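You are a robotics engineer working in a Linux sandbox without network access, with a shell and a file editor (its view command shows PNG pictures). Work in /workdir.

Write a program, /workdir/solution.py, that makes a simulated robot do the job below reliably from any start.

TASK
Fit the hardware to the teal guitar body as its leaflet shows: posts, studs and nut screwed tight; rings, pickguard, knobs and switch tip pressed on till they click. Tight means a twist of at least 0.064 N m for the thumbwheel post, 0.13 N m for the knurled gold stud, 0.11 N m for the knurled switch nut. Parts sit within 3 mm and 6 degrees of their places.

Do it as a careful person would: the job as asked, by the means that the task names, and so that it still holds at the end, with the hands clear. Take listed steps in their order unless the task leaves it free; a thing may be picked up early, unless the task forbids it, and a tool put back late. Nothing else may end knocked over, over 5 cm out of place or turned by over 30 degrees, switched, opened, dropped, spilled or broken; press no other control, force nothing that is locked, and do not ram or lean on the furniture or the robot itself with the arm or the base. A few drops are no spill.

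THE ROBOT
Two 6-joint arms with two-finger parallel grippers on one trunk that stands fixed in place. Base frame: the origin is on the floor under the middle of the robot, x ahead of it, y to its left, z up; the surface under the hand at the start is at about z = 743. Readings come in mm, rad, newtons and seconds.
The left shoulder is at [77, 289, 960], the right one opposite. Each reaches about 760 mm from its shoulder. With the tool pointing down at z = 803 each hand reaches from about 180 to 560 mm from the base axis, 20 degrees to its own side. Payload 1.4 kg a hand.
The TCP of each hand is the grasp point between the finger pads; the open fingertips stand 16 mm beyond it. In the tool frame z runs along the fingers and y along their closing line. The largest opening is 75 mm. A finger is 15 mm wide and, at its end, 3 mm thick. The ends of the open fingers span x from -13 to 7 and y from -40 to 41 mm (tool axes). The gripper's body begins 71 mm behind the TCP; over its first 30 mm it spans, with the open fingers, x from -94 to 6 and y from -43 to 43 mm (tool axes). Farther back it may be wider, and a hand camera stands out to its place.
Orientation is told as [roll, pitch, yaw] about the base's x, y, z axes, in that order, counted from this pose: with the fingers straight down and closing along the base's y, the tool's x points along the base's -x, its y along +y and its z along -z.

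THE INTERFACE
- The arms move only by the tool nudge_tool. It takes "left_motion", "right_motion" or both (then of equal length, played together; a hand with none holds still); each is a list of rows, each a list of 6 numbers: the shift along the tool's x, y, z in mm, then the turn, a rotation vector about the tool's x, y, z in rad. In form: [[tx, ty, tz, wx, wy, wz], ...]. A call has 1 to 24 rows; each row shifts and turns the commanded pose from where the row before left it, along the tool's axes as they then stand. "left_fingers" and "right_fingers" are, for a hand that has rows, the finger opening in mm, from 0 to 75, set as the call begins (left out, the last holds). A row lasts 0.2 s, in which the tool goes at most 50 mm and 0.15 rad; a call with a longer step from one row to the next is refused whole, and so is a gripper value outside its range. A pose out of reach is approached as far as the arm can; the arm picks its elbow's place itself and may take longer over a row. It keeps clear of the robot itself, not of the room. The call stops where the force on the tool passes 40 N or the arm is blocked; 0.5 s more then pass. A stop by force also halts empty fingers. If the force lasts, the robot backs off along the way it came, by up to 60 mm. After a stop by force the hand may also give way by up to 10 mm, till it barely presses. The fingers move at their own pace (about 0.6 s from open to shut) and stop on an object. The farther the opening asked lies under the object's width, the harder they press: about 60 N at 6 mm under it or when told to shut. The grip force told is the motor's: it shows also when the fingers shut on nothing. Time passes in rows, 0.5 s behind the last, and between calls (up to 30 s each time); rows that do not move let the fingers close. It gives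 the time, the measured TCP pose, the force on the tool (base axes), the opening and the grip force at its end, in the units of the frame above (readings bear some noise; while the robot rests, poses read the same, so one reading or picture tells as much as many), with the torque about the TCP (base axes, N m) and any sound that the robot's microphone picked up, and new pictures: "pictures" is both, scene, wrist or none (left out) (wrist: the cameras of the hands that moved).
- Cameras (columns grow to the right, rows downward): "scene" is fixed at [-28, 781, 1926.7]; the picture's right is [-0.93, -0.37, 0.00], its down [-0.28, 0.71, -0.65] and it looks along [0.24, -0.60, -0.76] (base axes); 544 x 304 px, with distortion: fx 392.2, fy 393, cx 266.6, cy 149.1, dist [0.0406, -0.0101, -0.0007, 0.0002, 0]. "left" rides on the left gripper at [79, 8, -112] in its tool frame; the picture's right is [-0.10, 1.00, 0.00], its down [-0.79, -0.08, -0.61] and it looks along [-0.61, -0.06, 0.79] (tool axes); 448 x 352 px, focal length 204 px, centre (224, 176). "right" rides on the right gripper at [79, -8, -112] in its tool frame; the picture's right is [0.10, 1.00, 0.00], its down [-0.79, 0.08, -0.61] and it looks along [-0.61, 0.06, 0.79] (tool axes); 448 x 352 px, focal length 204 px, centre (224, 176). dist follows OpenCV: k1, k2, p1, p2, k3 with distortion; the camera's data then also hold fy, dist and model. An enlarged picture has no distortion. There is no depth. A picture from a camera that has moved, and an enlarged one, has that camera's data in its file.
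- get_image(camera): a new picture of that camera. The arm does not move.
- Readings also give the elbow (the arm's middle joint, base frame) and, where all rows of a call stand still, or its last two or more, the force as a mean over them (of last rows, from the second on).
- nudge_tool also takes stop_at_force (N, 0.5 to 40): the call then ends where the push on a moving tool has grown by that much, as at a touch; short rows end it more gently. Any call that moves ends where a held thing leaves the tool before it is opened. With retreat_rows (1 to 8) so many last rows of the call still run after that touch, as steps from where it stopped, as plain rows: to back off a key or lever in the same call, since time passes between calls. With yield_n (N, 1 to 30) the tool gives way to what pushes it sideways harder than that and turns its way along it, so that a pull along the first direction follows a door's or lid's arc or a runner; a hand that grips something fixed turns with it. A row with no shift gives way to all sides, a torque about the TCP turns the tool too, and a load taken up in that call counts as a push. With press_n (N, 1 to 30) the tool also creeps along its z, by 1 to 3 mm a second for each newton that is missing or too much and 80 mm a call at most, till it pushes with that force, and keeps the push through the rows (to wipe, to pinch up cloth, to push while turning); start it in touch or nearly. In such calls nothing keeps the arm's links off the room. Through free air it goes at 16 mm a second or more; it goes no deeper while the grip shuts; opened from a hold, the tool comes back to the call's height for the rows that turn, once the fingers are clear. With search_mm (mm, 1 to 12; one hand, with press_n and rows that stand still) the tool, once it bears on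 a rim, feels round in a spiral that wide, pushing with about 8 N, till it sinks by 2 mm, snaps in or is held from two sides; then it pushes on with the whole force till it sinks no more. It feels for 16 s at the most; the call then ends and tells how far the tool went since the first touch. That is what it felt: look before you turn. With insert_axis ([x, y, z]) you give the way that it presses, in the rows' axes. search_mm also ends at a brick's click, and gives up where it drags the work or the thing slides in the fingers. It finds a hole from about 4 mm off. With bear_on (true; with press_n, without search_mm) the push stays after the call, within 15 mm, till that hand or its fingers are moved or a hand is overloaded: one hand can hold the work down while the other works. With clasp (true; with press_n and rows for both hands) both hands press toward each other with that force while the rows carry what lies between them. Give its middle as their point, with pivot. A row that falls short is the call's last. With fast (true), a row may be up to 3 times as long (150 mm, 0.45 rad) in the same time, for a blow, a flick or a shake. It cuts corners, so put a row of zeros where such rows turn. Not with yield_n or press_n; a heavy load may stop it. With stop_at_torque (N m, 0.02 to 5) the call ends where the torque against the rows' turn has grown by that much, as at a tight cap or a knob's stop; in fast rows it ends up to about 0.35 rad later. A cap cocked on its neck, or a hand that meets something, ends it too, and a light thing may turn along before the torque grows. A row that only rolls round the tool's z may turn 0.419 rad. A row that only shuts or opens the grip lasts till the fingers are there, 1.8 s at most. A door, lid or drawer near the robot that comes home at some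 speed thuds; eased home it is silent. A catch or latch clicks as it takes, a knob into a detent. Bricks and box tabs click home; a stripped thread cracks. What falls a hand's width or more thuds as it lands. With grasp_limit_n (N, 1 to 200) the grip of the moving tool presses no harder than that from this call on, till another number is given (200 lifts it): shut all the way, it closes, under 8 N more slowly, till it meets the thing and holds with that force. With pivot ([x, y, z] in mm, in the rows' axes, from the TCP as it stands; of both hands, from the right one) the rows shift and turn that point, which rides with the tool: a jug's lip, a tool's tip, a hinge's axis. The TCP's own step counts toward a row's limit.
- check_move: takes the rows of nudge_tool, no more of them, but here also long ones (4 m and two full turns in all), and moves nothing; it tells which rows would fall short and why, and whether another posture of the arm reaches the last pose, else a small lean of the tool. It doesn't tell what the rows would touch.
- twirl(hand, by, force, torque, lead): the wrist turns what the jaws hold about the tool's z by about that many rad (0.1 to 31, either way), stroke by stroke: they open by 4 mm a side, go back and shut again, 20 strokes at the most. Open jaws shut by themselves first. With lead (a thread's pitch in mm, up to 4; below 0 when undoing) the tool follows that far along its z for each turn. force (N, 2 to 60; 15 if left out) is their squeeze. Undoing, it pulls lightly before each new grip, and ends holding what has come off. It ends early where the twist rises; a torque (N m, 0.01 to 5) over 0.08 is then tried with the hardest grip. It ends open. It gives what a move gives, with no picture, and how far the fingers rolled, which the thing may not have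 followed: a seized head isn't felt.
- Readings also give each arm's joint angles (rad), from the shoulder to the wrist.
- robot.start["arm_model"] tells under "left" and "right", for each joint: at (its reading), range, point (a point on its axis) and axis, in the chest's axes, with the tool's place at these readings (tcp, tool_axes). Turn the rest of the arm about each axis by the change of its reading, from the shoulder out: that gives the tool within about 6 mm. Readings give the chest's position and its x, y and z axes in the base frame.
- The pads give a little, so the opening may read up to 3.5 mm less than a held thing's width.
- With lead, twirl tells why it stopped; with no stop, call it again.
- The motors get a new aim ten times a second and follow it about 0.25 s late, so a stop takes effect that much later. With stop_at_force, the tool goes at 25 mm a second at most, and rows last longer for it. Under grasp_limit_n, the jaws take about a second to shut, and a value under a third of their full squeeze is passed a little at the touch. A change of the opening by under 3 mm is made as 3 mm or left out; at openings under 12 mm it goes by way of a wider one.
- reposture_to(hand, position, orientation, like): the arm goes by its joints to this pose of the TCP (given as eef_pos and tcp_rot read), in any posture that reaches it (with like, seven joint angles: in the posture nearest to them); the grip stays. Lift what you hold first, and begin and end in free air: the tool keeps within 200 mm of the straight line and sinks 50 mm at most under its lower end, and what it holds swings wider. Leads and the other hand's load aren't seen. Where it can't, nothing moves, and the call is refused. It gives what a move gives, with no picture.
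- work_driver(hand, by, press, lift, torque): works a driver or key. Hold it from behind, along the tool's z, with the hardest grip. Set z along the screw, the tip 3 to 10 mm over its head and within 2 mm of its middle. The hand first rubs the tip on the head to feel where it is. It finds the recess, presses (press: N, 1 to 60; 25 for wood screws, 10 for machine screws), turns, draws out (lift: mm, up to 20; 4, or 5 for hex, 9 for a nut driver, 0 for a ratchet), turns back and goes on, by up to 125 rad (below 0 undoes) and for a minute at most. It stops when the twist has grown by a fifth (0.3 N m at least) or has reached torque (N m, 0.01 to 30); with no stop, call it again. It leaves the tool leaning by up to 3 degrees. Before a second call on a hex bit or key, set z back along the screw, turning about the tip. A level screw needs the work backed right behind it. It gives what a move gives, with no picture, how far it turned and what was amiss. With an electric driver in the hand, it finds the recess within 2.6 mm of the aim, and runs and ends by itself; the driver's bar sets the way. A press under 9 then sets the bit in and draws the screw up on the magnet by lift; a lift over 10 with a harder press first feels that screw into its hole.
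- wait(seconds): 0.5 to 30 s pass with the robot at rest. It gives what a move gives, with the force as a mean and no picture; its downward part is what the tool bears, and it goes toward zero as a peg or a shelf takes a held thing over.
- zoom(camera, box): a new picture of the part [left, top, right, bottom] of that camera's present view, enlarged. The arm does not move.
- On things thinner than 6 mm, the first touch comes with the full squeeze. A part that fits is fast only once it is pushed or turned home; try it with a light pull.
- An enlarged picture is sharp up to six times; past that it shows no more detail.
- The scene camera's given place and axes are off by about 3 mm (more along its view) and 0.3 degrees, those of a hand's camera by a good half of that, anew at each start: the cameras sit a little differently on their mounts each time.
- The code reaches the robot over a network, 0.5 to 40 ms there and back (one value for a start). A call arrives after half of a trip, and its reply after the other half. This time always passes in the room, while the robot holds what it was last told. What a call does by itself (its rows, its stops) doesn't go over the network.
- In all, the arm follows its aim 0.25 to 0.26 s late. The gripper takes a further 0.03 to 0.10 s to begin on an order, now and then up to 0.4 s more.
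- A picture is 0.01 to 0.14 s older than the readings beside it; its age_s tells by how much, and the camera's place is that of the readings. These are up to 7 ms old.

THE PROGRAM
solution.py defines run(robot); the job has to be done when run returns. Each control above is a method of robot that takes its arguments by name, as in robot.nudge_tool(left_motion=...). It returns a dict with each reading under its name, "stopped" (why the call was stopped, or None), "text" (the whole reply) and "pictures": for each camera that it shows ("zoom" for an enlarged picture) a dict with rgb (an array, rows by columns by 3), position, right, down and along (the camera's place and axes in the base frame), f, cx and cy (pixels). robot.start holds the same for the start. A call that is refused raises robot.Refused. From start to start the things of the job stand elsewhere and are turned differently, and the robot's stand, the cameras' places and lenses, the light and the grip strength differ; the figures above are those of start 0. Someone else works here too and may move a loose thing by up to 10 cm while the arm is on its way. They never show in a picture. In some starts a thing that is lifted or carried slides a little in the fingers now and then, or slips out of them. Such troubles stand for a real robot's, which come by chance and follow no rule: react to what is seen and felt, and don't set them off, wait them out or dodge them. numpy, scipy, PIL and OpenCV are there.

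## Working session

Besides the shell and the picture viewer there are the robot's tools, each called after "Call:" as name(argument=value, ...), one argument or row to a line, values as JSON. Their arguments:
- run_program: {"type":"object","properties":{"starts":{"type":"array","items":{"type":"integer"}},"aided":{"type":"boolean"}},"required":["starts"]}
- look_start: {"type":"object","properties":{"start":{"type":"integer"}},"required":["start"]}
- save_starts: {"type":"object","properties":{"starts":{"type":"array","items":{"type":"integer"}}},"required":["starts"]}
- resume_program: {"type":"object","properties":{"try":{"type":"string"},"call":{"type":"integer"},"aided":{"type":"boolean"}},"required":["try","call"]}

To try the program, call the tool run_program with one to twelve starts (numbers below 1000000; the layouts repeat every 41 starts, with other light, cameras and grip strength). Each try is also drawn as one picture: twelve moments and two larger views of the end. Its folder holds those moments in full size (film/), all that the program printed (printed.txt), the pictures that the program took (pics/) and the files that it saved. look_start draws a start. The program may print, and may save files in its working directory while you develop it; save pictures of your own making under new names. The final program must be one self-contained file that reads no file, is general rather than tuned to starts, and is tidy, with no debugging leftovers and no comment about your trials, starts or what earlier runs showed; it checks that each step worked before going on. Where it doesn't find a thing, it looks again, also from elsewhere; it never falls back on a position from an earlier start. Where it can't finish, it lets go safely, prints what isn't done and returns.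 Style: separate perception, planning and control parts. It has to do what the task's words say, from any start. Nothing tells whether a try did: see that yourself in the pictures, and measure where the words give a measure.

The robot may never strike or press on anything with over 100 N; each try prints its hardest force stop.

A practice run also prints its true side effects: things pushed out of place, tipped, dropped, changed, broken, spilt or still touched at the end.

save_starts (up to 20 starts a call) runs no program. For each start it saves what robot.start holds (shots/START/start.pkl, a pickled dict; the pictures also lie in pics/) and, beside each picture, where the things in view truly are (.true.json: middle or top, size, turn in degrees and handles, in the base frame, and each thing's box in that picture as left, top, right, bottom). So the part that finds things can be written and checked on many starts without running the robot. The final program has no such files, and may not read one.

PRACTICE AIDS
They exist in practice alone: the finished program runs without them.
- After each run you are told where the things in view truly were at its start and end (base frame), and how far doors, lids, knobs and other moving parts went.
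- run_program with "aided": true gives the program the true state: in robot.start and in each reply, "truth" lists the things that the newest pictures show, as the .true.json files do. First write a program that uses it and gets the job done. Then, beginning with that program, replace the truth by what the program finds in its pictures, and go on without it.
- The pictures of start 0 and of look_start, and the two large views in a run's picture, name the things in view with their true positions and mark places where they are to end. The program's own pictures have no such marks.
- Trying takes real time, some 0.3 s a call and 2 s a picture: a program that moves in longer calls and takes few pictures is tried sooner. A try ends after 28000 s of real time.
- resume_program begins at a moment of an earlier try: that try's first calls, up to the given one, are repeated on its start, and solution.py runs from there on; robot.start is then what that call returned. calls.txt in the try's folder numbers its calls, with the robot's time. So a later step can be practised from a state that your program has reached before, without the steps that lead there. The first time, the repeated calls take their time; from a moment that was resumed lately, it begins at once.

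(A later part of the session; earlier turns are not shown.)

Call:
run_program(
  starts=[1],
  aided=true,
)

```text
start 1: the program ran to its end; ended at 0 s after 7 calls; force stops 0; side effects: none; picture: runs/003_start1/film.png
truly, at the start (base frame, mm): cream humbucker middle [285.0, -396.0, 751.0], turned -24.0 degrees; silver humbucker middle [222.0, -523.0, 751.0], turned -93.0 degrees; saddle bridge middle [438.0, 449.0, 746.0], turned -37.0 degrees; gold tailpiece middle [509.0, 235.0, 747.0], turned -4.0 degrees; round switch plate middle [331.0, -552.0, 741.0], turned 112.0 degrees; thumbwheel post middle [645.0, 172.0, 755.0], turned 111.0 degrees; thumbwheel post middle [574.0, 321.0, 755.0], turned -165.0 degrees; knurled gold stud middle [556.0, 190.0, 753.0], turned 143.0 degrees; knurled gold stud middle [200.0, 314.0, 753.0], turned -143.0 degrees; pickup ring middle [383.0, -382.0, 744.0], turned -89.0 degrees; pickup ring middle [336.0, -484.0, 744.0], turned -80.0 degrees; pickup ring middle [619.0, -440.0, 744.0], turned -59.0 degrees; cream pickguard middle [483.0, -435.0, 755.0], turned -92.0 degrees; amber volume knob middle [493.0, 350.0, 748.0], turned -143.0 degrees; amber volume knob middle [229.0, 249.0, 748.0], turned 37.0 degrees; black tone knob middle [237.0, 366.0, 748.0], turned 84.0 degrees
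truly, at the end (base frame, mm): cream humbucker middle [285.0, -396.0, 751.0], turned -24.0 degrees; silver humbucker middle [222.0, -523.0, 751.0], turned -93.0 degrees; saddle bridge middle [438.0, 449.0, 746.0], turned -37.0 degrees; gold tailpiece middle [509.0, 235.0, 747.0], turned -4.0 degrees; round switch plate middle [331.0, -552.0, 741.0], turned 112.0 degrees; thumbwheel post middle [645.0, 172.0, 755.0], turned 111.0 degrees; thumbwheel post middle [574.0, 321.0, 755.0], turned -165.0 degrees; knurled gold stud middle [556.0, 190.0, 753.0], turned 143.0 degrees; knurled gold stud middle [200.0, 314.0, 753.0], turned -143.0 degrees; pickup ring middle [383.0, -382.0, 744.0], turned -89.0 degrees; pickup ring middle [336.0, -484.0, 744.0], turned -80.0 degrees; pickup ring middle [619.0, -440.0, 744.0], turned -59.0 degrees; cream pickguard middle [483.0, -435.0, 755.0], turned -92.0 degrees; amber volume knob middle [493.0, 350.0, 748.0], turned -143.0 degrees; amber volume knob middle [229.0, 249.0, 748.0], turned 37.0 degrees; black tone knob middle [237.0, 366.0, 748.0], turned 84.0 degrees
/workdir/runs/003_start1 ['Refused', 'start']
leaf 0.49290919303894043 2.70 times; it has an f, cx and cy of its own {'position': array([ 108.6,   -4.3, 1918.2]), 'right': array([-0.0987, -0.9951,  0.    ]), 'down': array([-0.9591,  0.0951, -0.2666]), 'along': array([ 0.2653, -0.0263, -0.9638]), 'f': 1038.0, 'cx': 249.4, 'cy': 398.5, 'age_s': 0.062, 'rgb': (307, 544, 3)}
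leaf1 0.31629252433776855 5.18 times; it has an f, cx and cy of its own {'position': array([ 108.6,   -4.3, 1918.2]), 'right': array([-0.0987, -0.9951,  0.    ]), 'down': array([-0.9591,  0.0951, -0.2666]), 'along': array([ 0.2653, -0.0263, -0.9638]), 'f': 1993.8, 'cx': 434.9, 'cy': 765.6, 'age_s': 0.046, 'rgb': (307, 544, 3)}
body 0.32657814025878906 2.37 times; it has an f, cx and cy of its own {'position': array([ 108.6,   -4.3, 1918.2]), 'right': array([-0.0987, -0.9951,  0.    ]), 'down': array([-0.9591,  0.0951, -0.2666]), 'along': array([ 0.2653, -0.0263, -0.9638]), 'f': 912.9, 'cx': 216.9, 'cy': 116.0, 'age_s': 0.086, 'rgb': (307, 544, 3)}
left 0.3393702507019043 1.81 times; it has an f, cx and cy of its own {'position': array([ 108.6,   -4.3, 1918.2]), 'right': array([-0.0987, -0.9951,  0.    ]), 'down': array([-0.9591,  0.0951, -0.2666]), 'along': array([ 0.2653, -0.0263, -0.9638]), 'f': 698.6, 'cx': 464.0, 'cy': 124.9, 'age_s': 0.059, 'rgb': (307, 544, 3)}
right 0.2881779670715332 1.72 times; it has an f, cx and cy of its own {'position': array([ 108.6,   -4.3, 1918.2]), 'right': array([-0.0987, -0.9951,  0.    ]), 'down': array([-0.9591,  0.0951, -0.2666]), 'along': array([ 0.2653, -0.0263, -0.9638]), 'f': 661.0, 'cx': 71.5, 'cy': 168.9, 'age_s': 0.099, 'rgb': (307, 544, 3)}
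wr 0.292618989944458 2.24 times; it has an f, cx and cy of its own {'position': array([ 219.7, -154.7, 1086.6]), 'right': array([-0.0994,  0.995 ,  0.0087]), 'down': array([0.7892, 0.0735, 0.6097]), 'along': array([ 0.606 ,  0.0675, -0.7926]), 'f': 458.0, 'cx': 277.8, 'cy': 290.2, 'age_s': 0.042, 'rgb': (352, 448, 3)}
wr2 0.2670917510986328 7.04 times; it has an f, cx and cy of its own {'position': array([ 219.7, -154.7, 1086.6]), 'right': array([-0.0994,  0.995 ,  0.0087]), 'down': array([0.7892, 0.0735, 0.6097]), 'along': array([ 0.606 ,  0.0675, -0.7926]), 'f': 1439.5, 'cx': 569.0, 'cy': 535.0, 'age_s': 0.025, 'rgb': (352, 448, 3)}
```

```bash
cd /workdir; ls runs/003_start1 runs/003_start1/pics; cat runs/003_start1/calls.txt; cat > mont.py <<'E'
import sys,cv2,numpy as np
def mont(ims,cols,scale=1,labels=None):
    h=max(i.shape[0] for i in ims); w=max(i.shape[1] for i in ims)
    rows=(len(ims)+cols-1)//cols
    M=np.zeros((rows*h,cols*w,3),np.uint8)
    for k,i in enumerate(ims):
        if i.ndim==2: i=np.dstack([i]*3)
        M[(k//cols)*h:(k//cols)*h+i.shape[0],(k%cols)*w:(k%cols)*w+i.shape[1]]=i
    if scale!=1: M=cv2.resize(M,None,fx=scale,fy=scale,interpolation=cv2.INTER_CUBIC if scale>1 else cv2.INTER_AREA)
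    if labels:
        for k,l in enumerate(labels):
            o=(int((k%cols)*w*scale)+3,int((k//cols)*h*scale)+12)
            cv2.putText(M,str(l),o,0,0.4,(0,0,0),3);cv2.putText(M,str(l),o,0,0.4,(0,255,255),1)
    return M
if __name__=='__main__':
    out,cols,scale=sys.argv[1],int(sys.argv[2]),float(sys.argv[3])
    fs=sys.argv[4:]
    cv2.imwrite(out,mont([cv2.imread(f) for f in fs],cols,scale,[f.split('/')[-1][:-4] for f in fs]))
E
cd runs/003_start1; python3 ../../mont.py ../../v/a.png 3 1 leaf.png leaf1.png body.png left.png right.png wr.png
```

```text
runs/003_start1:
body.png
calls.txt
film
film.png
leaf.png
leaf1.png
left.png
pics
printed.txt
right.png
solution.py
wr.png
wr2.png

runs/003_start1/pics:
000_left.json
000_left.png
000_right.json
000_right.png
000_scene.json
000_scene.png
001_zoom.json
001_zoom.png
002_zoom.json
002_zoom.png
003_zoom.json
003_zoom.png
004_zoom.json
004_zoom.png
005_zoom.json
005_zoom.png
006_zoom.json
006_zoom.png
007_zoom.json
007_zoom.png
1 0.0 s zoom
2 0.1 s zoom
3 0.1 s zoom
4 0.2 s zoom
5 0.2 s zoom
6 0.2 s zoom
7 0.3 s zoom
```

View /workdir/v/a.png

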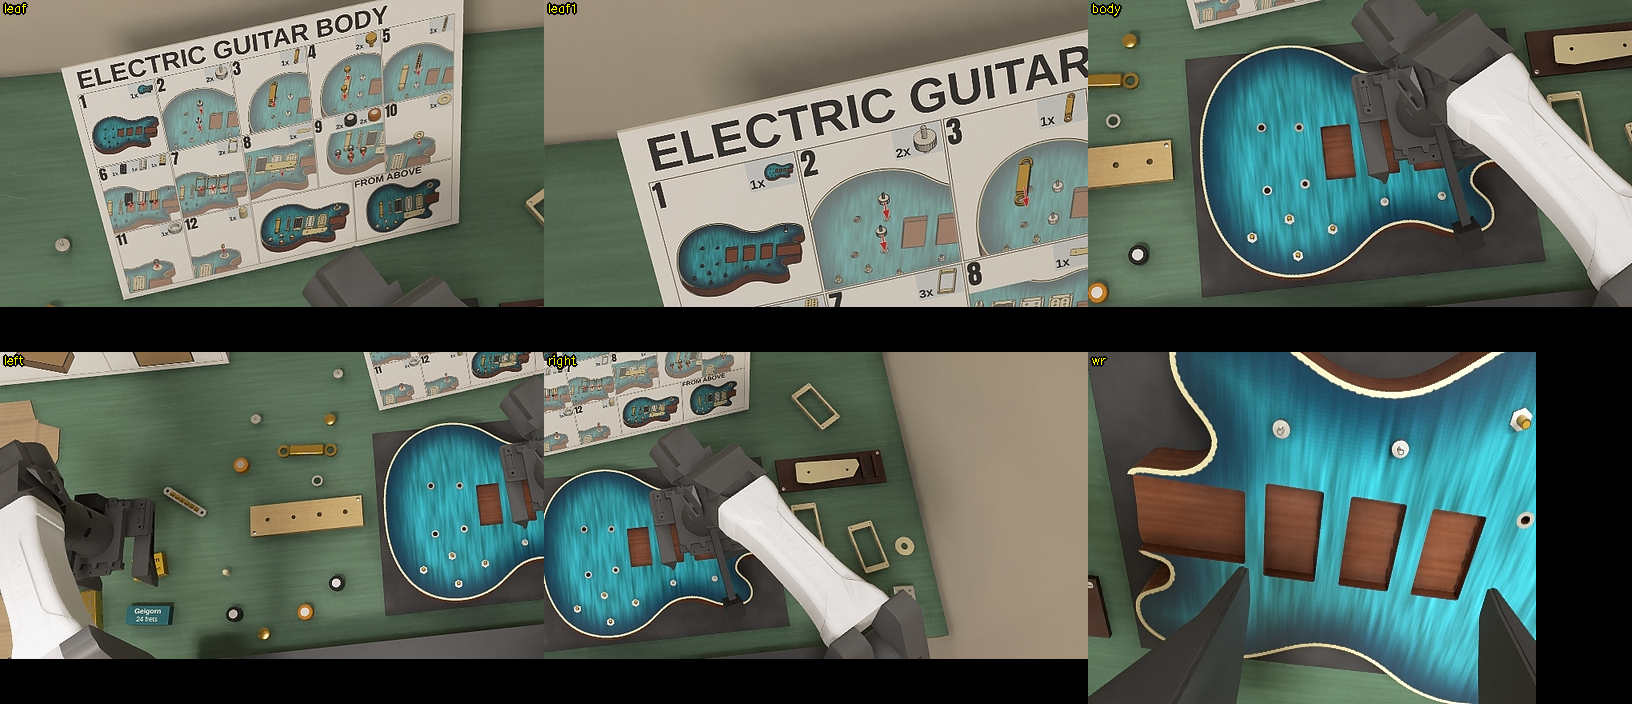

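```bash
cd /workdir; mkdir -p dev; cat > dev/base.py <<'E'
import numpy as np, cv2, time, pickle
from scipy.spatial.transform import Rotation as Rot
np.set_printoptions(precision=2,suppress=True,linewidth=200)
R0=np.diag([-1.,1.,-1.])
def rpy(r,p,y): return Rot.from_euler('xyz',[r,p,y]).as_matrix()@R0
def to_rpy(R): return Rot.from_matrix(R@R0).as_euler('xyz')
def rv(R): return Rot.from_matrix(R).as_rotvec()
def rm(v): return Rot.from_rotvec(v).as_matrix()
class Arm:
    def __init__(s,robot,side):
        s.robot=robot; s.side=side; s.take(robot.start); s.cp=s.p.copy(); s.cR=s.R.copy()
    def take(s,r):
        k=s.side
        if k+'_eef_pos' not in r: return r
        s.p=np.array(r[k+'_eef_pos'],float); s.R=rpy(*r[k+'_tcp_rot']); s.q=np.array(r[k+'_joint angles'])
        s.F=np.array(r[k+'_contact_force']); s.M=np.array(r[k+'_moment']); s.open=r[k+'_opening']; s.r=r; s.t=r['t']
        return r
    def rows_to(s,p,R,step=40,ang=0.13,p0=None,R0_=None):
        p0=s.cp if p0 is None else p0; Ra=s.cR if R0_ is None else R0_
        w=rv(Ra.T@R); d=np.array(p)-p0
        n=int(max(1,np.ceil(np.linalg.norm(d)/step),np.ceil(np.linalg.norm(w)/ang)))
        rows=[]
        for i in range(n):
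            Ri=Ra@rm(w*i/n); rows.append([*map(float,Ri.T@d/n),*map(float,w/n)])
        return rows
    def nudge(s,rows,fingers=None,**kw):
        a={s.side+'_motion':rows}
        if fingers is not None: a[s.side+'_fingers']=fingers
        r=s.take(s.robot.nudge_tool(**a,**kw))
        for x in rows:
            s.cp=s.cp+s.cR@np.array(x[:3],float); s.cR=s.cR@rm(x[3:])
        return r
    def go(s,p,R=None,step=40,fingers=None,**kw):
        R=s.cR if R is None else R
        rows=s.rows_to(p,R,step)
        for i in range(0,len(rows),24):
            r=s.nudge(rows[i:i+24],fingers,**kw)
            if r['stopped']: print('STOP',r['stopped']); break
        return r
SHOTS=[]
def shot(robot,arm,box=None,name=None):
    cam=arm if isinstance(arm,str) else arm.side
    r=robot.zoom(camera=cam,box=[float(b) for b in box]) if box is not None else robot.get_image(camera=cam)
    p=r['pictures']['zoom' if box is not None else cam]
    p=dict(p); p['name']=name; p['cam']=cam; p['truth']=r.get('truth')
    if not isinstance(arm,str): p.update(p=arm.p.copy(),R=arm.R.copy(),q=arm.q.copy(),cp=arm.cp.copy(),cR=arm.cR.copy(),open=arm.open)
    SHOTS.append(p)
    if name: cv2.imwrite(name+'.png',p['rgb'][...,::-1])
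    return p
def dump(): pickle.dump(SHOTS,open('shots.pkl','wb'))
def proj(p,X):
    d=np.array(X,float)-p['position']; z=d@p['along']
    return np.stack([p['cx']+p['f']*(d@p['right'])/z,p['cy']+p.get('fy',p['f'])*(d@p['down'])/z],-1)
def zbox(c,k,W=448,H=352):
    w=W/k/2;h=H/k/2
    x=min(max(c[0],w),W-w);y=min(max(c[1],h),H-h)
    return [x-w,y-h,x+w,y+h]
E
cat > solution.py <<'E'
import sys; sys.path.insert(0,'/workdir/dev')
from base import *
def run(robot):
    a=Arm(robot,'right')
    t=time.time()
    r=a.go([560,-190,1060],rpy(0,-1.2,0.12))
    print(time.time()-t, r['text']); print(r.keys())
    print(a.cp,to_rpy(a.cR))
    shot(robot,a,None,'full')
    for i in range(4):
        t=time.time()
        r=a.nudge([[0]*6]); print(time.time()-t,a.t,a.p,to_rpy(a.R),a.F)
    shot(robot,a,zbox((224,110),1.7),'z')
    print(robot.check_move(right_motion=[[0,0,400,0,0,0]]))
    dump()
E
```

```text
(no output)
```

Call:
run_program(
  starts=[1],
  aided=true,
)

```text
start 1: the program ran to its end; ended at 6 s after 8 calls; force stops 0; side effects: none; picture: runs/004_start1/film.png
truly, at the start (base frame, mm): cream humbucker middle [285.0, -396.0, 751.0], turned -24.0 degrees; silver humbucker middle [222.0, -523.0, 751.0], turned -93.0 degrees; saddle bridge middle [438.0, 449.0, 746.0], turned -37.0 degrees; gold tailpiece middle [509.0, 235.0, 747.0], turned -4.0 degrees; round switch plate middle [331.0, -552.0, 741.0], turned 112.0 degrees; thumbwheel post middle [645.0, 172.0, 755.0], turned 111.0 degrees; thumbwheel post middle [574.0, 321.0, 755.0], turned -165.0 degrees; knurled gold stud middle [556.0, 190.0, 753.0], turned 143.0 degrees; knurled gold stud middle [200.0, 314.0, 753.0], turned -143.0 degrees; pickup ring middle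 [383.0, -382.0, 744.0], turned -89.0 degrees; pickup ring middle [336.0, -484.0, 744.0], turned -80.0 degrees; pickup ring middle [619.0, -440.0, 744.0], turned -59.0 degrees; cream pickguard middle [483.0, -435.0, 755.0], turned -92.0 degrees; amber volume knob middle [493.0, 350.0, 748.0], turned -143.0 degrees; amber volume knob middle [229.0, 249.0, 748.0], turned 37.0 degrees; black tone knob middle [237.0, 366.0, 748.0], turned 84.0 degrees
truly, at the end (base frame, mm): cream humbucker middle [285.0, -396.0, 751.0], turned -24.0 degrees; black humbucker middle [209.0, -427.0, 751.0], turned 23.0 degrees; saddle bridge middle [438.0, 449.0, 746.0], turned -37.0 degrees; gold tailpiece middle [509.0, 235.0, 747.0], turned -4.0 degrees; round switch plate middle [331.0, -552.0, 741.0], turned 112.0 degrees; thumbwheel post middle [645.0, 172.0, 755.0], turned 111.0 degrees; thumbwheel post middle [574.0, 321.0, 755.0], turned -165.0 degrees; knurled gold stud middle [556.0, 190.0, 753.0], turned 143.0 degrees; knurled gold stud middle [200.0, 314.0, 753.0], turned -143.0 degrees; pickup ring middle [336.0, -484.0, 744.0], turned -80.0 degrees; pickup ring middle [619.0, -440.0, 744.0], turned -59.0 degrees; cream pickguard middle [483.0, -435.0, 755.0], turned -92.0 degrees; amber volume knob middle [493.0, 350.0, 748.0], turned -143.0 degrees; amber volume knob middle [229.0, 249.0, 748.0], turned 37.0 degrees; black tone knob middle [237.0, 366.0, 748.0], turned 84.0 degrees; black tone knob middle [270.0, 196.0, 748.0], turned 168.0 degrees
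, 'right hand would fall short': 'row 1 (row 1: the arm is stretched; short by 172.0 mm and 0.0 rad; no clear posture reaches the last pose from here)', 'truth': [{'name': 'silver humbucker', 'centre': [222.0, -523.0, 751.0], 'size': [37.0, 69.0, 23.0], 'yaw': -93.0, 'tilt': 0, 'foot_top_z': [740.0, 763.0]}, {'name': 'saddle bridge', 'centre': [438.0, 449.0, 746.0], 'size': [14.0, 88.0, 12.0], 'yaw': -37.0, 'tilt': 0, 'foot_top_z': [740.0, 752.0]}, {'name': 'gold tailpiece', 'centre': [509.0, 235.0, 747.0], 'size': [22.0, 104.0, 14.0], 'yaw': -4.0, 'tilt': 0, 'foot_top_z': [740.0, 754.0]}, {'name': 'round switch plate', 'centre': [331.0, -552.0, 741.0], 'size': [34.0, 34.0, 3.0], 'yaw': 112.0, 'tilt': 0, 'foot_top_z': [740.0, 743.0]}, {'name': 'thumbwheel post', 'centre': [645.0, 172.0, 755.0], 'size': [17.0, 17.0, 30.0], 'yaw': 111.0, 'tilt': 0, 'foot_top_z': [740.0, 770.0]}, {'name': 'thumbwheel post', 'centre': [574.0, 321.0, 755.0], 'size': [17.0, 17.0, 30.0], 'yaw': -165.0, 'tilt': 0, 'foot_top_z': [740.0, 770.0]}, {'name': 'knurled gold stud', 'centre': [556.0, 190.0, 753.0], 'size': [19.0, 19.0, 26.0], 'yaw': 143.0, 'tilt': 0, 'foot_top_z': [740.0, 766.0]}, {'name': 'knurled gold stud', 'centre': [200.0, 314.0, 753.0], 'size': [19.0, 19.0, 26.0], 'yaw': -143.0, 'tilt': 0, 'foot_top_z': [740.0, 766.0]}, {'name': 'pickup ring', 'centre': [383.0, -382.0, 744.0], 'size': [46.0, 90.0, 8.0], 'yaw': -89.0, 'tilt': 0, 'foot_top_z': [740.0, 748.0]}, {'name': 'pickup ring', 'centre': [336.0, -484.0, 744.0], 'size': [46.0, 90.0, 8.0], 'yaw': -80.0, 'tilt': 0, 'foot_top_z': [740.0, 748.0]}, {'name': 'pickup ring', 'centre': [619.0, -440.0, 744.0], 'size': [46.0, 90.0, 8.0], 'yaw': -59.0, 'tilt': 0, 'foot_top_z': [740.0, 748.0]}, {'name': 'cream pickguard', 'centre': [483.0, -435.0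, 755.0], 'size': [119.0, 42.0, 3.0], 'yaw': -92.0, 'tilt': 0, 'foot_top_z': [754.0, 757.0]}, {'name': 'amber volume knob', 'centre': [493.0, 350.0, 748.0], 'size': [25.0, 25.0, 16.0], 'yaw': -143.0, 'tilt': 0, 'foot_top_z': [740.0, 755.0]}, {'name': 'amber volume knob', 'centre': [229.0, 249.0, 748.0], 'size': [25.0, 25.0, 16.0], 'yaw': 37.0, 'tilt': 0, 'foot_top_z': [740.0, 755.0]}, {'name': 'black tone knob', 'centre': [237.0, 366.0, 748.0], 'size': [25.0, 25.0, 16.0], 'yaw': 84.0, 'tilt': 0, 'foot_top_z': [740.0, 755.0]}, {'name': 'black tone knob', 'centre': [270.0, 196.0, 748.0], 'size': [25.0, 25.0, 16.0], 'yaw': 168.0, 'tilt': 0, 'foot_top_z': [740.0, 755.0]}], 'pictures': {}}
```

```bash
cd /workdir/runs/004_start1; cut -c1-400 printed.txt; python3 ../../mont.py ../../v/a.png 2 1.5 full.png z.png
```

```text
1.0308849811553955 t: 2.6
left_eef_pos: [267.9, 452.1, 971.4]
left_tcp_rot: [0.007, 0.016, 0.0]
left_contact_force: [-0.7, 0.7, -0.1]
left_moment: [0.02, 0.03, -0.01]
left_opening: 75.0
left_finger_force: 0.1
left_joint angles: [-0.536, 0.094, 0.0, 1.765, 1.293, 1.585, -0.536]
left_elbow: [98.1, 322.9, 1222.9]
right_eef_pos: [559.2, -189.4, 1066.0]
right_tcp_rot: [0.01, -1.213, 0.101]
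right_contact_force: [1.1, 1.5, 2.1]
right_moment: [-0.02, 0.04, -0.04]
right_opening: 75.0
right_finger_force: 0.1
right_joint angles: [0.257, 0.122, 0.0, 1.808, 0.002, 1.705, 0.054]
right_elbow: [110.9, -287.1, 1222.0]
right joints allow a turn about the tool's z of: [1.92, -2.094]
chest position: [-0.1, -0.3, 960.1]
chest axes: [[1.0, 0.0, 0.0], [0.0, 1.0, 0.0], [0.0, 0.0, 1.0]]
dict_keys(['stopped', 'text', 't', 'left_eef_pos', 'left_tcp_rot', 'left_contact_force', 'left_moment', 'left_opening', 'left_finger_force', 'left_joint angles', 'left_elbow', 'right_eef_pos', 'right_tcp_rot', 'right_contact_force', 'right_moment', 'right_opening', 'right_finger_force', 'right_joint angles', 'right_elbow', "right joints allow a turn about the tool's z of", 'chest position', 'chest
[ 560. -190. 1060.] [ 0.   -1.2   0.12]
0.3454582691192627 3.4 [ 559.2 -189.5 1065.5] [ 0.01 -1.21  0.1 ] [0.3 0.9 1. ]
0.3135380744934082 4.2 [ 559.2 -189.4 1065.5] [ 0.01 -1.21  0.1 ] [ 0.4 -0.2  0.7]
0.30693864822387695 4.9 [ 559.2 -189.4 1065.4] [ 0.01 -1.21  0.1 ] [-0.6  0.8  0.9]
0.30942773818969727 5.7 [ 559.2 -189.5 1065.3] [ 0.01 -1.21  0.1 ] [0.  0.1 1.8]
{'stopped': None, 'text': 'right hand would fall short: row 1 (row 1: the arm is stretched; short by 172.0 mm and 0.0 rad; no clear posture reaches the last pose from here)', 'right hand would fall short': 'row 1 (row 1: the arm is stretched; short by 172.0 mm and 0.0 rad; no clear posture reaches the last pose from here)', 'truth': [{'name': 'silver humbucker', 'centre': [222.0, -523.0, 751.0], '
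```

View /workdir/v/a.png

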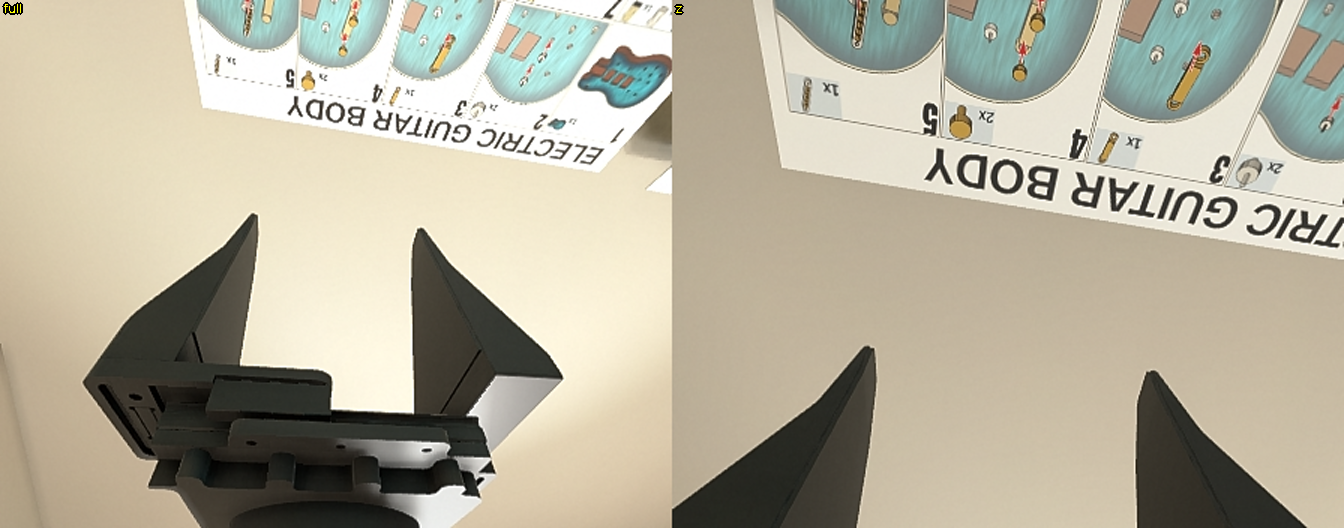

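```bash
cd /workdir; cat > solution.py <<'E'
import sys; sys.path.insert(0,'/workdir/dev')
from base import *
def run(robot):
    a=Arm(robot,'right')
    r=a.go([590,-210,1020],rpy(0,-0.62,0.0))
    shot(robot,a,None,'full')
    k=0
    for y in range(30,240,54):
        for x in range(60,420,68):
            shot(robot,a,zbox((x,y),5.3)); k+=1
    dump()
E
```

```text
(no output)
```

Call:
run_program(
  starts=[1],
  aided=true,
)

```text
start 1: the program ran to its end; ended at 3 s after 26 calls; force stops 0; side effects: none; picture: runs/005_start1/film.png
truly, at the start (base frame, mm): cream humbucker middle [285.0, -396.0, 751.0], turned -24.0 degrees; silver humbucker middle [222.0, -523.0, 751.0], turned -93.0 degrees; saddle bridge middle [438.0, 449.0, 746.0], turned -37.0 degrees; gold tailpiece middle [509.0, 235.0, 747.0], turned -4.0 degrees; round switch plate middle [331.0, -552.0, 741.0], turned 112.0 degrees; thumbwheel post middle [645.0, 172.0, 755.0], turned 111.0 degrees; thumbwheel post middle [574.0, 321.0, 755.0], turned -165.0 degrees; knurled gold stud middle [556.0, 190.0, 753.0], turned 143.0 degrees; knurled gold stud middle [200.0, 314.0, 753.0], turned -143.0 degrees; pickup ring middle [383.0, -382.0, 744.0], turned -89.0 degrees; pickup ring middle [336.0, -484.0, 744.0], turned -80.0 degrees; pickup ring middle [619.0, -440.0, 744.0], turned -59.0 degrees; cream pickguard middle [483.0, -435.0, 755.0], turned -92.0 degrees; amber volume knob middle [493.0, 350.0, 748.0], turned -143.0 degrees; amber volume knob middle [229.0, 249.0, 748.0], turned 37.0 degrees; black tone knob middle [237.0, 366.0, 748.0], turned 84.0 degrees
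truly, at the end (base frame, mm): silver humbucker middle [222.0, -523.0, 751.0], turned -93.0 degrees; black humbucker middle [209.0, -427.0, 751.0], turned 23.0 degrees; saddle bridge middle [438.0, 449.0, 746.0], turned -37.0 degrees; gold tailpiece middle [509.0, 235.0, 747.0], turned -4.0 degrees; round switch plate middle [331.0, -552.0, 741.0], turned 112.0 degrees; thumbwheel post middle [645.0, 172.0, 755.0], turned 111.0 degrees; thumbwheel post middle [574.0, 321.0, 755.0], turned -165.0 degrees; knurled gold stud middle [556.0, 190.0, 753.0], turned 143.0 degrees; knurled gold stud middle [200.0, 314.0, 753.0], turned -143.0 degrees; pickup ring middle [383.0, -382.0, 744.0], turned -89.0 degrees; pickup ring middle [336.0, -484.0, 744.0], turned -80.0 degrees; pickup ring middle [619.0, -440.0, 744.0], turned -59.0 degrees; cream pickguard middle [483.0, -435.0, 755.0], turned -92.0 degrees; amber volume knob middle [493.0, 350.0, 748.0], turned -143.0 degrees; amber volume knob middle [229.0, 249.0, 748.0], turned 37.0 degrees; black tone knob middle [237.0, 366.0, 748.0], turned 84.0 degrees
```

```bash
cd /workdir; python3 -c "
import pickle,numpy as np,cv2
S=pickle.load(open('runs/005_start1/shots.pkl','rb'))
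f=S[1]['f'];k=f/S[0]['f'];print(k)
W,H=int(448*k),int(352*k)
M=np.zeros((H,W,3),np.uint8)
for p in S[1:]:
    s=f/p['f']
    A=np.array([[s,0,224*k-s*p['cx']],[0,s,176*k-s*p['cy']]])
    cv2.warpAffine(p['rgb'],A,(W,H),M,borderMode=cv2.BORDER_TRANSPARENT)
M=M[:int(225*k)][::-1,::-1,::-1]
cv2.imwrite('v/leaflet.png',M)
"
```

```text
5.294865525672371
```

View /workdir/v/leaflet.png

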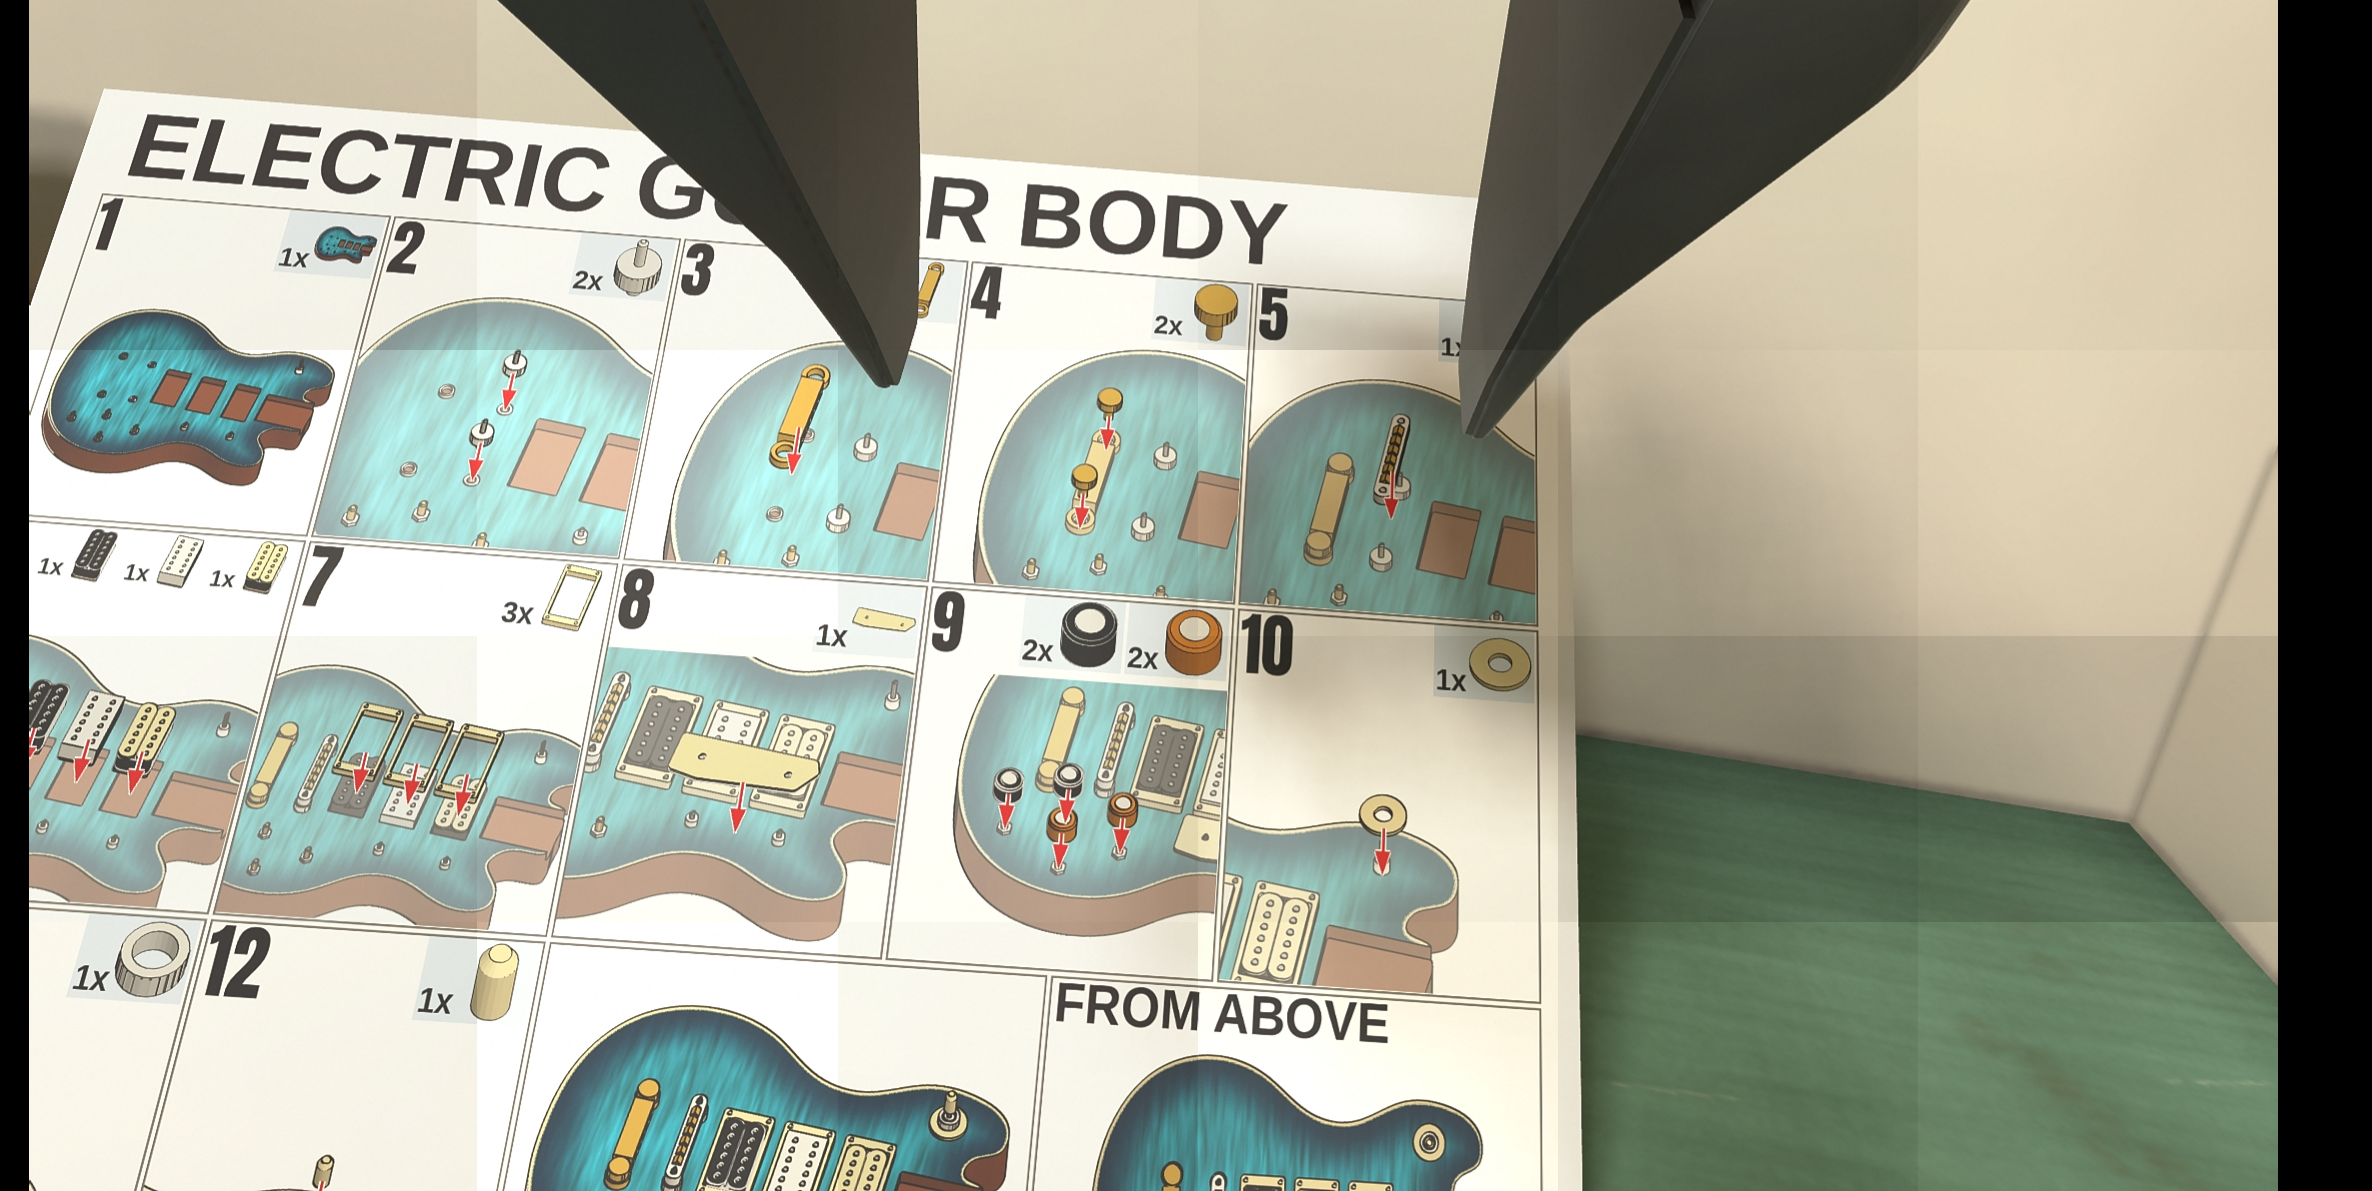

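```bash
cd /workdir; cat > dev/stats.py <<'E'
import json,pickle,numpy as np,cv2,collections
np.set_printoptions(precision=1,suppress=True,linewidth=200)
D=collections.defaultdict(list)
for s in range(20):
    T=json.load(open(f'shots/{s}/pics/000_scene.true.json'))['things']
    d=pickle.load(open(f'shots/{s}/start.pkl','rb'))
    print(s,d['left_eef_pos'],d['right_eef_pos'],d['chest position'],d['pictures']['scene']['position'],d['pictures']['left']['f'],d['pictures']['right']['f'],len(T),[(t['name'],t['tilt'],t['foot_top_z']) for t in T if t['tilt'] or (t['foot_top_z'][0]!=740 and 'guard' not in t['name'])])
    for t in T: D[t['name']].append(t['centre']+[t['yaw']]+t['size'])
for k,v in D.items():
    v=np.array(v);print(k,len(v),v.min(0),v.max(0))
E
python3 dev/stats.py; python3 -c "
import pickle,numpy as np,cv2
from mont import mont
ims=[pickle.load(open(f'shots/{s}/start.pkl','rb'))['pictures']['scene']['rgb'][...,::-1] for s in range(12,20)]
cv2.imwrite('v/scenes.png',mont(ims,3,1,range(12,20)))
"
```

```text
0 [314.7, 109.3, 974.4] [340.7, -245.3, 973.2] [0.0, -0.0, 959.8] [ -28.   781.  1926.7] 204.5 204.5 16 []
1 [267.8, 452.2, 971.4] [299.0, -146.5, 973.3] [-0.1, -0.3, 960.1] [ 108.6   -4.3 1918.2] 204.5 204.5 16 []
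2 [307.3, 377.1, 971.6] [309.5, -307.3, 973.3] [0.0, 0.3, 960.0] [  -0.6 -204.7 2267.8] 204.5 204.5 16 [('round switch plate', 15, [738.0, 753.0])]
3 [336.3, 206.8, 973.6] [310.2, -127.0, 974.5] [0.0, -0.1, 960.1] [  65.9  369.9 2187. ] 204.5 204.5 16 [('thumbwheel post', 118, [732.0, 764.0]), ('pickup ring', 3, [740.0, 752.0])]
4 [287.1, 426.0, 971.1] [327.5, -220.5, 973.4] [0.0, -0.0, 960.0] [-122.4  820.2 1832.1] 204.5 204.5 16 []
5 [246.7, 482.9, 971.8] [322.2, -93.5, 974.4] [-0.1, 0.0, 959.9] [  94.1   32.9 1897.9] 204.5 204.5 16 []
6 [271.7, -21.0, 975.8] [262.8, -293.1, 1021.3] [0.1, -0.1, 959.9] [  71.   623.7 1974.6] 204.5 204.5 16 [('round switch plate', 13, [739.0, 752.0])]
7 [296.8, 400.9, 969.3] [310.9, -244.1, 973.7] [0.0, -0.1, 959.8] [ 145.8  -88.  1909.9] 204.5 204.5 16 [('round switch plate', 15, [739.0, 753.0])]
8 [297.3, 409.5, 971.4] [306.0, -248.5, 1027.1] [-0.1, 0.0, 959.9] [ -53.4 -108.4 2228. ] 204.5 204.5 16 [('round switch plate', 13, [739.0, 752.0])]
9 [300.7, 398.1, 972.5] [319.7, -231.3, 973.4] [-0.1, -0.2, 959.9] [   7.9 -242.1 1929.1] 204.5 204.5 16 [('round switch plate', 14, [738.0, 753.0])]
10 [273.5, 448.8, 970.9] [298.9, -146.4, 973.1] [0.1, -0.0, 959.9] [-132.2 -260.9 2212. ] 204.5 204.5 16 []
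11 [273.1, 27.4, 974.9] [329.2, -296.3, 973.0] [-0.0, 0.0, 959.9] [  85.4 -230.4 1948. ] 204.5 204.5 16 [('thumbwheel post', 90, [738.0, 759.0])]
12 [310.6, 127.5, 974.3] [300.5, -141.0, 1016.1] [0.1, -0.1, 960.2] [-389.4 1165.5 1918.2] 204.5 204.5 16 [('round switch plate', 22, [739.0, 756.0])]
13 [312.7, 119.0, 973.6] [306.0, -130.3, 973.7] [0.1, -0.0, 959.8] [  56.1  811.4 1201.5] 204.5 204.5 16 []
14 [308.8, 376.4, 971.8] [270.6, -286.9, 973.1] [-0.1, -0.1, 959.9] [ 216.9 -136.5 1941.4] 204.5 204.5 16 [('round switch plate', 15, [740.0, 752.0])]
15 [301.7, 147.3, 1021.0] [291.6, -159.8, 1031.1] [-0.1, 0.1, 960.0] [  85.4  526.2 1781.9] 204.5 204.5 16 [('round switch plate', 0, [748.0, 751.0]), ('knurled gold stud', 18, [737.0, 769.0])]
16 [302.6, 139.5, 973.8] [334.4, -207.8, 973.2] [0.1, -0.0, 959.8] [ 162.7  527.7 1697.9] 204.5 204.5 16 []
17 [290.6, 414.9, 969.9] [282.2, -177.5, 995.8] [0.1, -0.0, 960.2] [-297.5 1005.  1478.3] 204.5 204.5 16 [('round switch plate', 40, [737.0, 766.0])]
18 [291.3, 423.0, 1008.8] [323.0, -227.5, 973.6] [-0.1, -0.0, 959.9] [  33.6 -196.6 2230.2] 204.5 204.5 16 []
19 [309.5, 375.8, 971.7] [254.3, -298.9, 1024.7] [0.0, -0.1, 960.0] [  38.5 -210.8 1936.2] 204.5 204.5 16 []
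cream humbucker 20 [ 236. -653.  751. -176.   37.   69.   23.] [ 684. -343.  751.  161.   37.   69.   23.]
silver humbucker 20 [ 199. -588.  751. -164.   37.   69.   23.] [ 444. -262.  751.  155.   37.   69.   23.]
black humbucker 19 [ 214. -632.  751. -169.   37.   69.   23.] [ 450. -336.  751.  168.   37.   69.   23.]
saddle bridge 20 [ 312.   80.  746. -144.   14.   88.   12.] [742. 449. 746. 176.  14.  88.  12.]
gold tailpiece 20 [ 349.   65.  747. -172.   22.  104.   14.] [736. 369. 747. 124.  22. 104.  14.]
round switch plate 20 [ 203. -653.  741. -174.   34.   34.    3.] [ 684. -274.  752.  175.   34.   34.    3.]
thumbwheel post 35 [ 216.   60.  748. -166.   17.   17.   30.] [683. 500. 755. 176.  17.  17.  30.]
knurled gold stud 39 [ 200.   68.  753. -167.   19.   19.   26.] [743. 445. 753. 179.  19.  19.  26.]
pickup ring 60 [ 334. -662.  744. -179.   46.   90.    8.] [ 741. -260.  746.  172.   46.   90.    8.]
cream pickguard 20 [ 483. -518.  755.  -95.  119.   42.    3.] [ 586. -311.  755.  -84.  119.   42.    3.]
amber volume knob 40 [ 211.   53.  748. -179.   25.   25.   16.] [759. 496. 748. 174.  25.  25.  16.]
black tone knob 7 [ 237.  129.  748. -163.   25.   25.   16.] [604. 420. 748. 114.  25.  25.  16.]
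```

View /workdir/v/scenes.png

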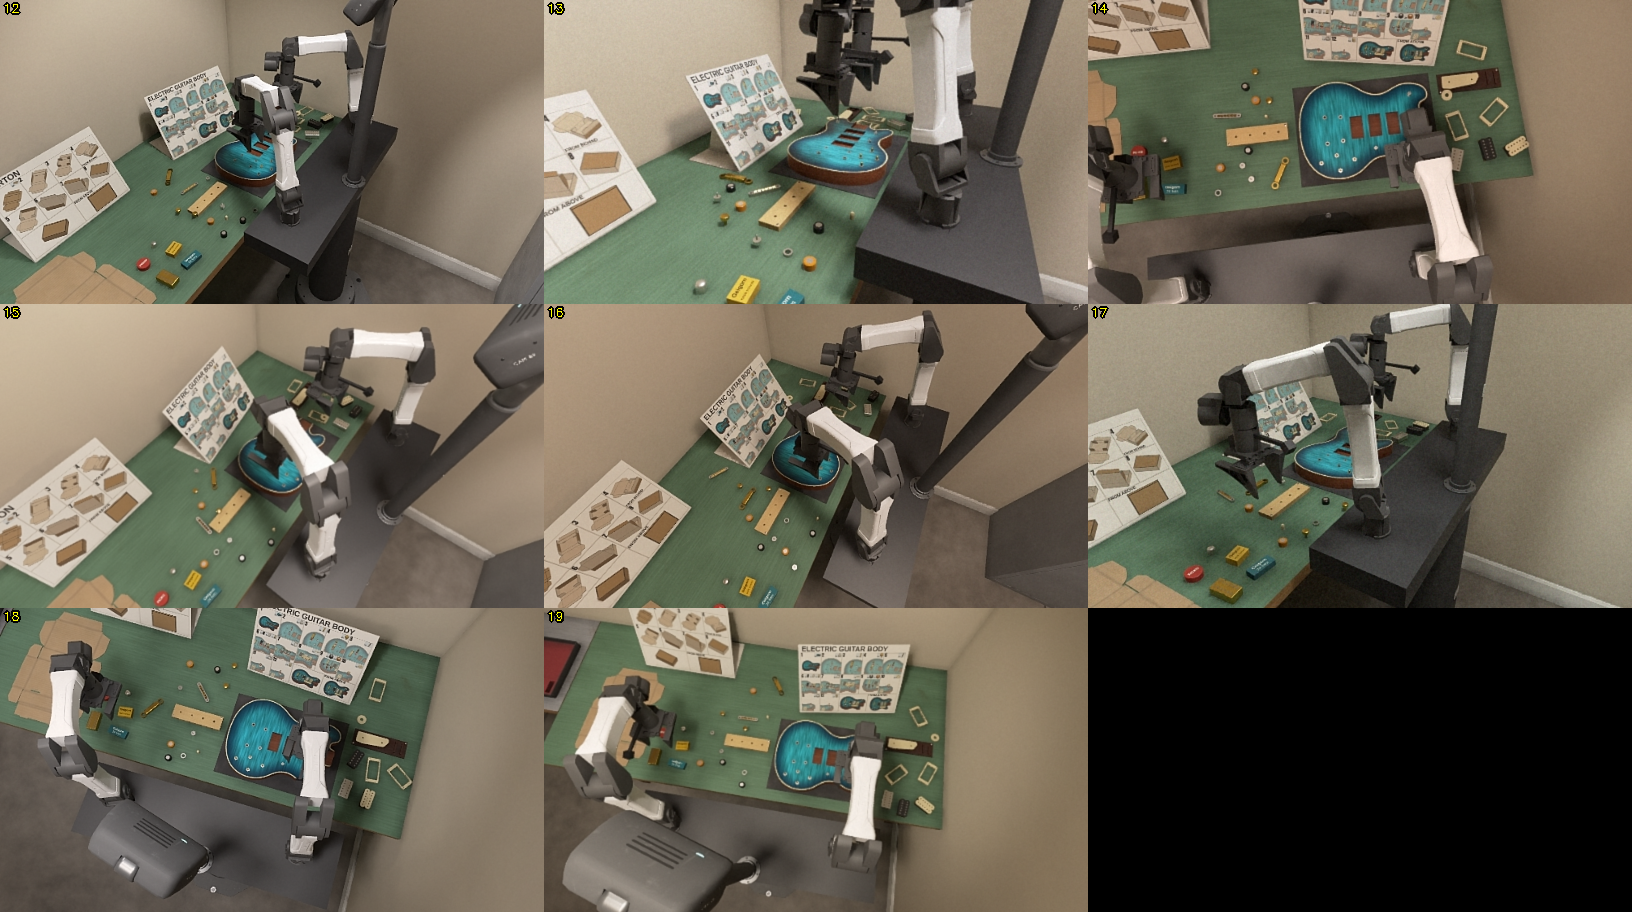

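```bash
cd /workdir; cat >> dev/base.py <<'E'
class Kin:
    def __init__(s,start,side):
        m=start['arm_model'][side]; J=[0,1,3,4,5,6]
        C=np.array(start['chest position'])
        s.at=np.array(m['at'])[J]; s.rng=np.array(m['range'])[J]
        s.pt=np.array(m['point'])[J]+C; ax=np.array(m['axis'])[J]; s.ax=ax/np.linalg.norm(ax,axis=1)[:,None]
        s.tcp=np.array(m['tcp'])+C; s.R=Rot.from_matrix(np.array(m['tool_axes']).T).as_matrix()
    def fk(s,q,full=False):
        R=np.eye(3);t=np.zeros(3);P=[];A=[]
        Rs=Rot.from_rotvec(s.ax*(np.asarray(q)-s.at)[:,None]).as_matrix()
        for i in range(6):
            P.append(R@s.pt[i]+t);A.append(R@s.ax[i])
            t=t+R@(s.pt[i]-Rs[i]@s.pt[i]);R=R@Rs[i]
        p=R@s.tcp+t
        if full:
            P=np.array(P);A=np.array(A)
            return p,R@s.R,np.vstack([np.cross(A,p-P).T,A.T]),P,A
        return p,R@s.R
    def ik(s,p,R,q=None):
        q=np.array(s.at if q is None else q,float)
        for i in range(60):
            p1,R1,J,_,_=s.fk(q,True)
            e=np.r_[(p-p1)/200,rv(R@R1.T)];J[:3]/=200
            if np.linalg.norm(e)<1e-6: return q
            d=np.linalg.solve(J.T@J+1e-4*np.eye(6),J.T@e)
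            q=np.clip(q+d*min(1,.4/np.abs(d).max()),s.rng[:,0],s.rng[:,1])
        return None
def q6(q): return np.array(q)[[0,1,3,4,5,6]]
LOG=[]
_take=Arm.take
_nudge=Arm.nudge
def nudge(s,rows,fingers=None,**kw):
    r=_nudge(s,rows,fingers,**kw)
    LOG.append(dict(side=s.side,t=s.t,p=s.p,R=s.R,q=s.q,F=s.F,M=s.M,cp=s.cp,cR=s.cR,rows=rows,open=s.open,stopped=r['stopped'],tag=getattr(s,'tag',None)))
    return r
Arm.nudge=nudge
def dump():
    pickle.dump(SHOTS,open('shots.pkl','wb')); pickle.dump(LOG,open('log.pkl','wb'))
E
python3 - <<'E'
import sys; sys.path.insert(0,'/workdir/dev')
from base import *
st=pickle.load(open('/workdir/shots/1/start.pkl','rb'))
for side,y in (('left',300),('right',-300)):
  k=Kin(st,side)
  for z in (755,800,850,950):
    for pit in (0.6,0.3,0,-.3,-.6,-.9,-1.2):
        ok=[x for x in range(100,850,10) if k.ik(np.array([x,y,z]),rpy(0,pit,0)) is not None]
        if side=='left': print(z,pit,ok[:1],ok[-1:])
E
cat > solution.py <<'E'
import sys; sys.path.insert(0,'/workdir/dev')
from base import *
def run(robot):
    a=Arm(robot,'right')
    P=np.array([420,-130,850.])
    a.go(P,rpy(0,0,0.3))
    for ax in range(3):
        a.tag='ramp%d'%ax
        for d in [*range(1,9),*range(7,-9,-1),*range(-7,1)]:
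            a.go(P+np.eye(3)[ax]*d*1.5)
    a.tag='wait'
    for i in range(4): a.nudge([[0]*6]*24)
    dump()
E
```

```text
755 0.6 [100] [390]
755 0.3 [100] [470]
755 0 [120] [550]
755 -0.3 [190] [620]
755 -0.6 [270] [690]
755 -0.9 [330] [750]
755 -1.2 [470] [790]
800 0.6 [100] [380]
800 0.3 [100] [460]
800 0 [100] [540]
800 -0.3 [130] [610]
800 -0.6 [240] [690]
800 -0.9 [330] [750]
800 -1.2 [420] [800]
850 0.6 [100] [350]
850 0.3 [100] [440]
850 0 [100] [530]
850 -0.3 [100] [600]
850 -0.6 [150] [680]
850 -0.9 [290] [750]
850 -1.2 [380] [800]
950 0.6 [100] [180]
950 0.3 [100] [340]
950 0 [100] [470]
950 -0.3 [100] [560]
950 -0.6 [100] [640]
950 -0.9 [170] [720]
950 -1.2 [260] [790]
```

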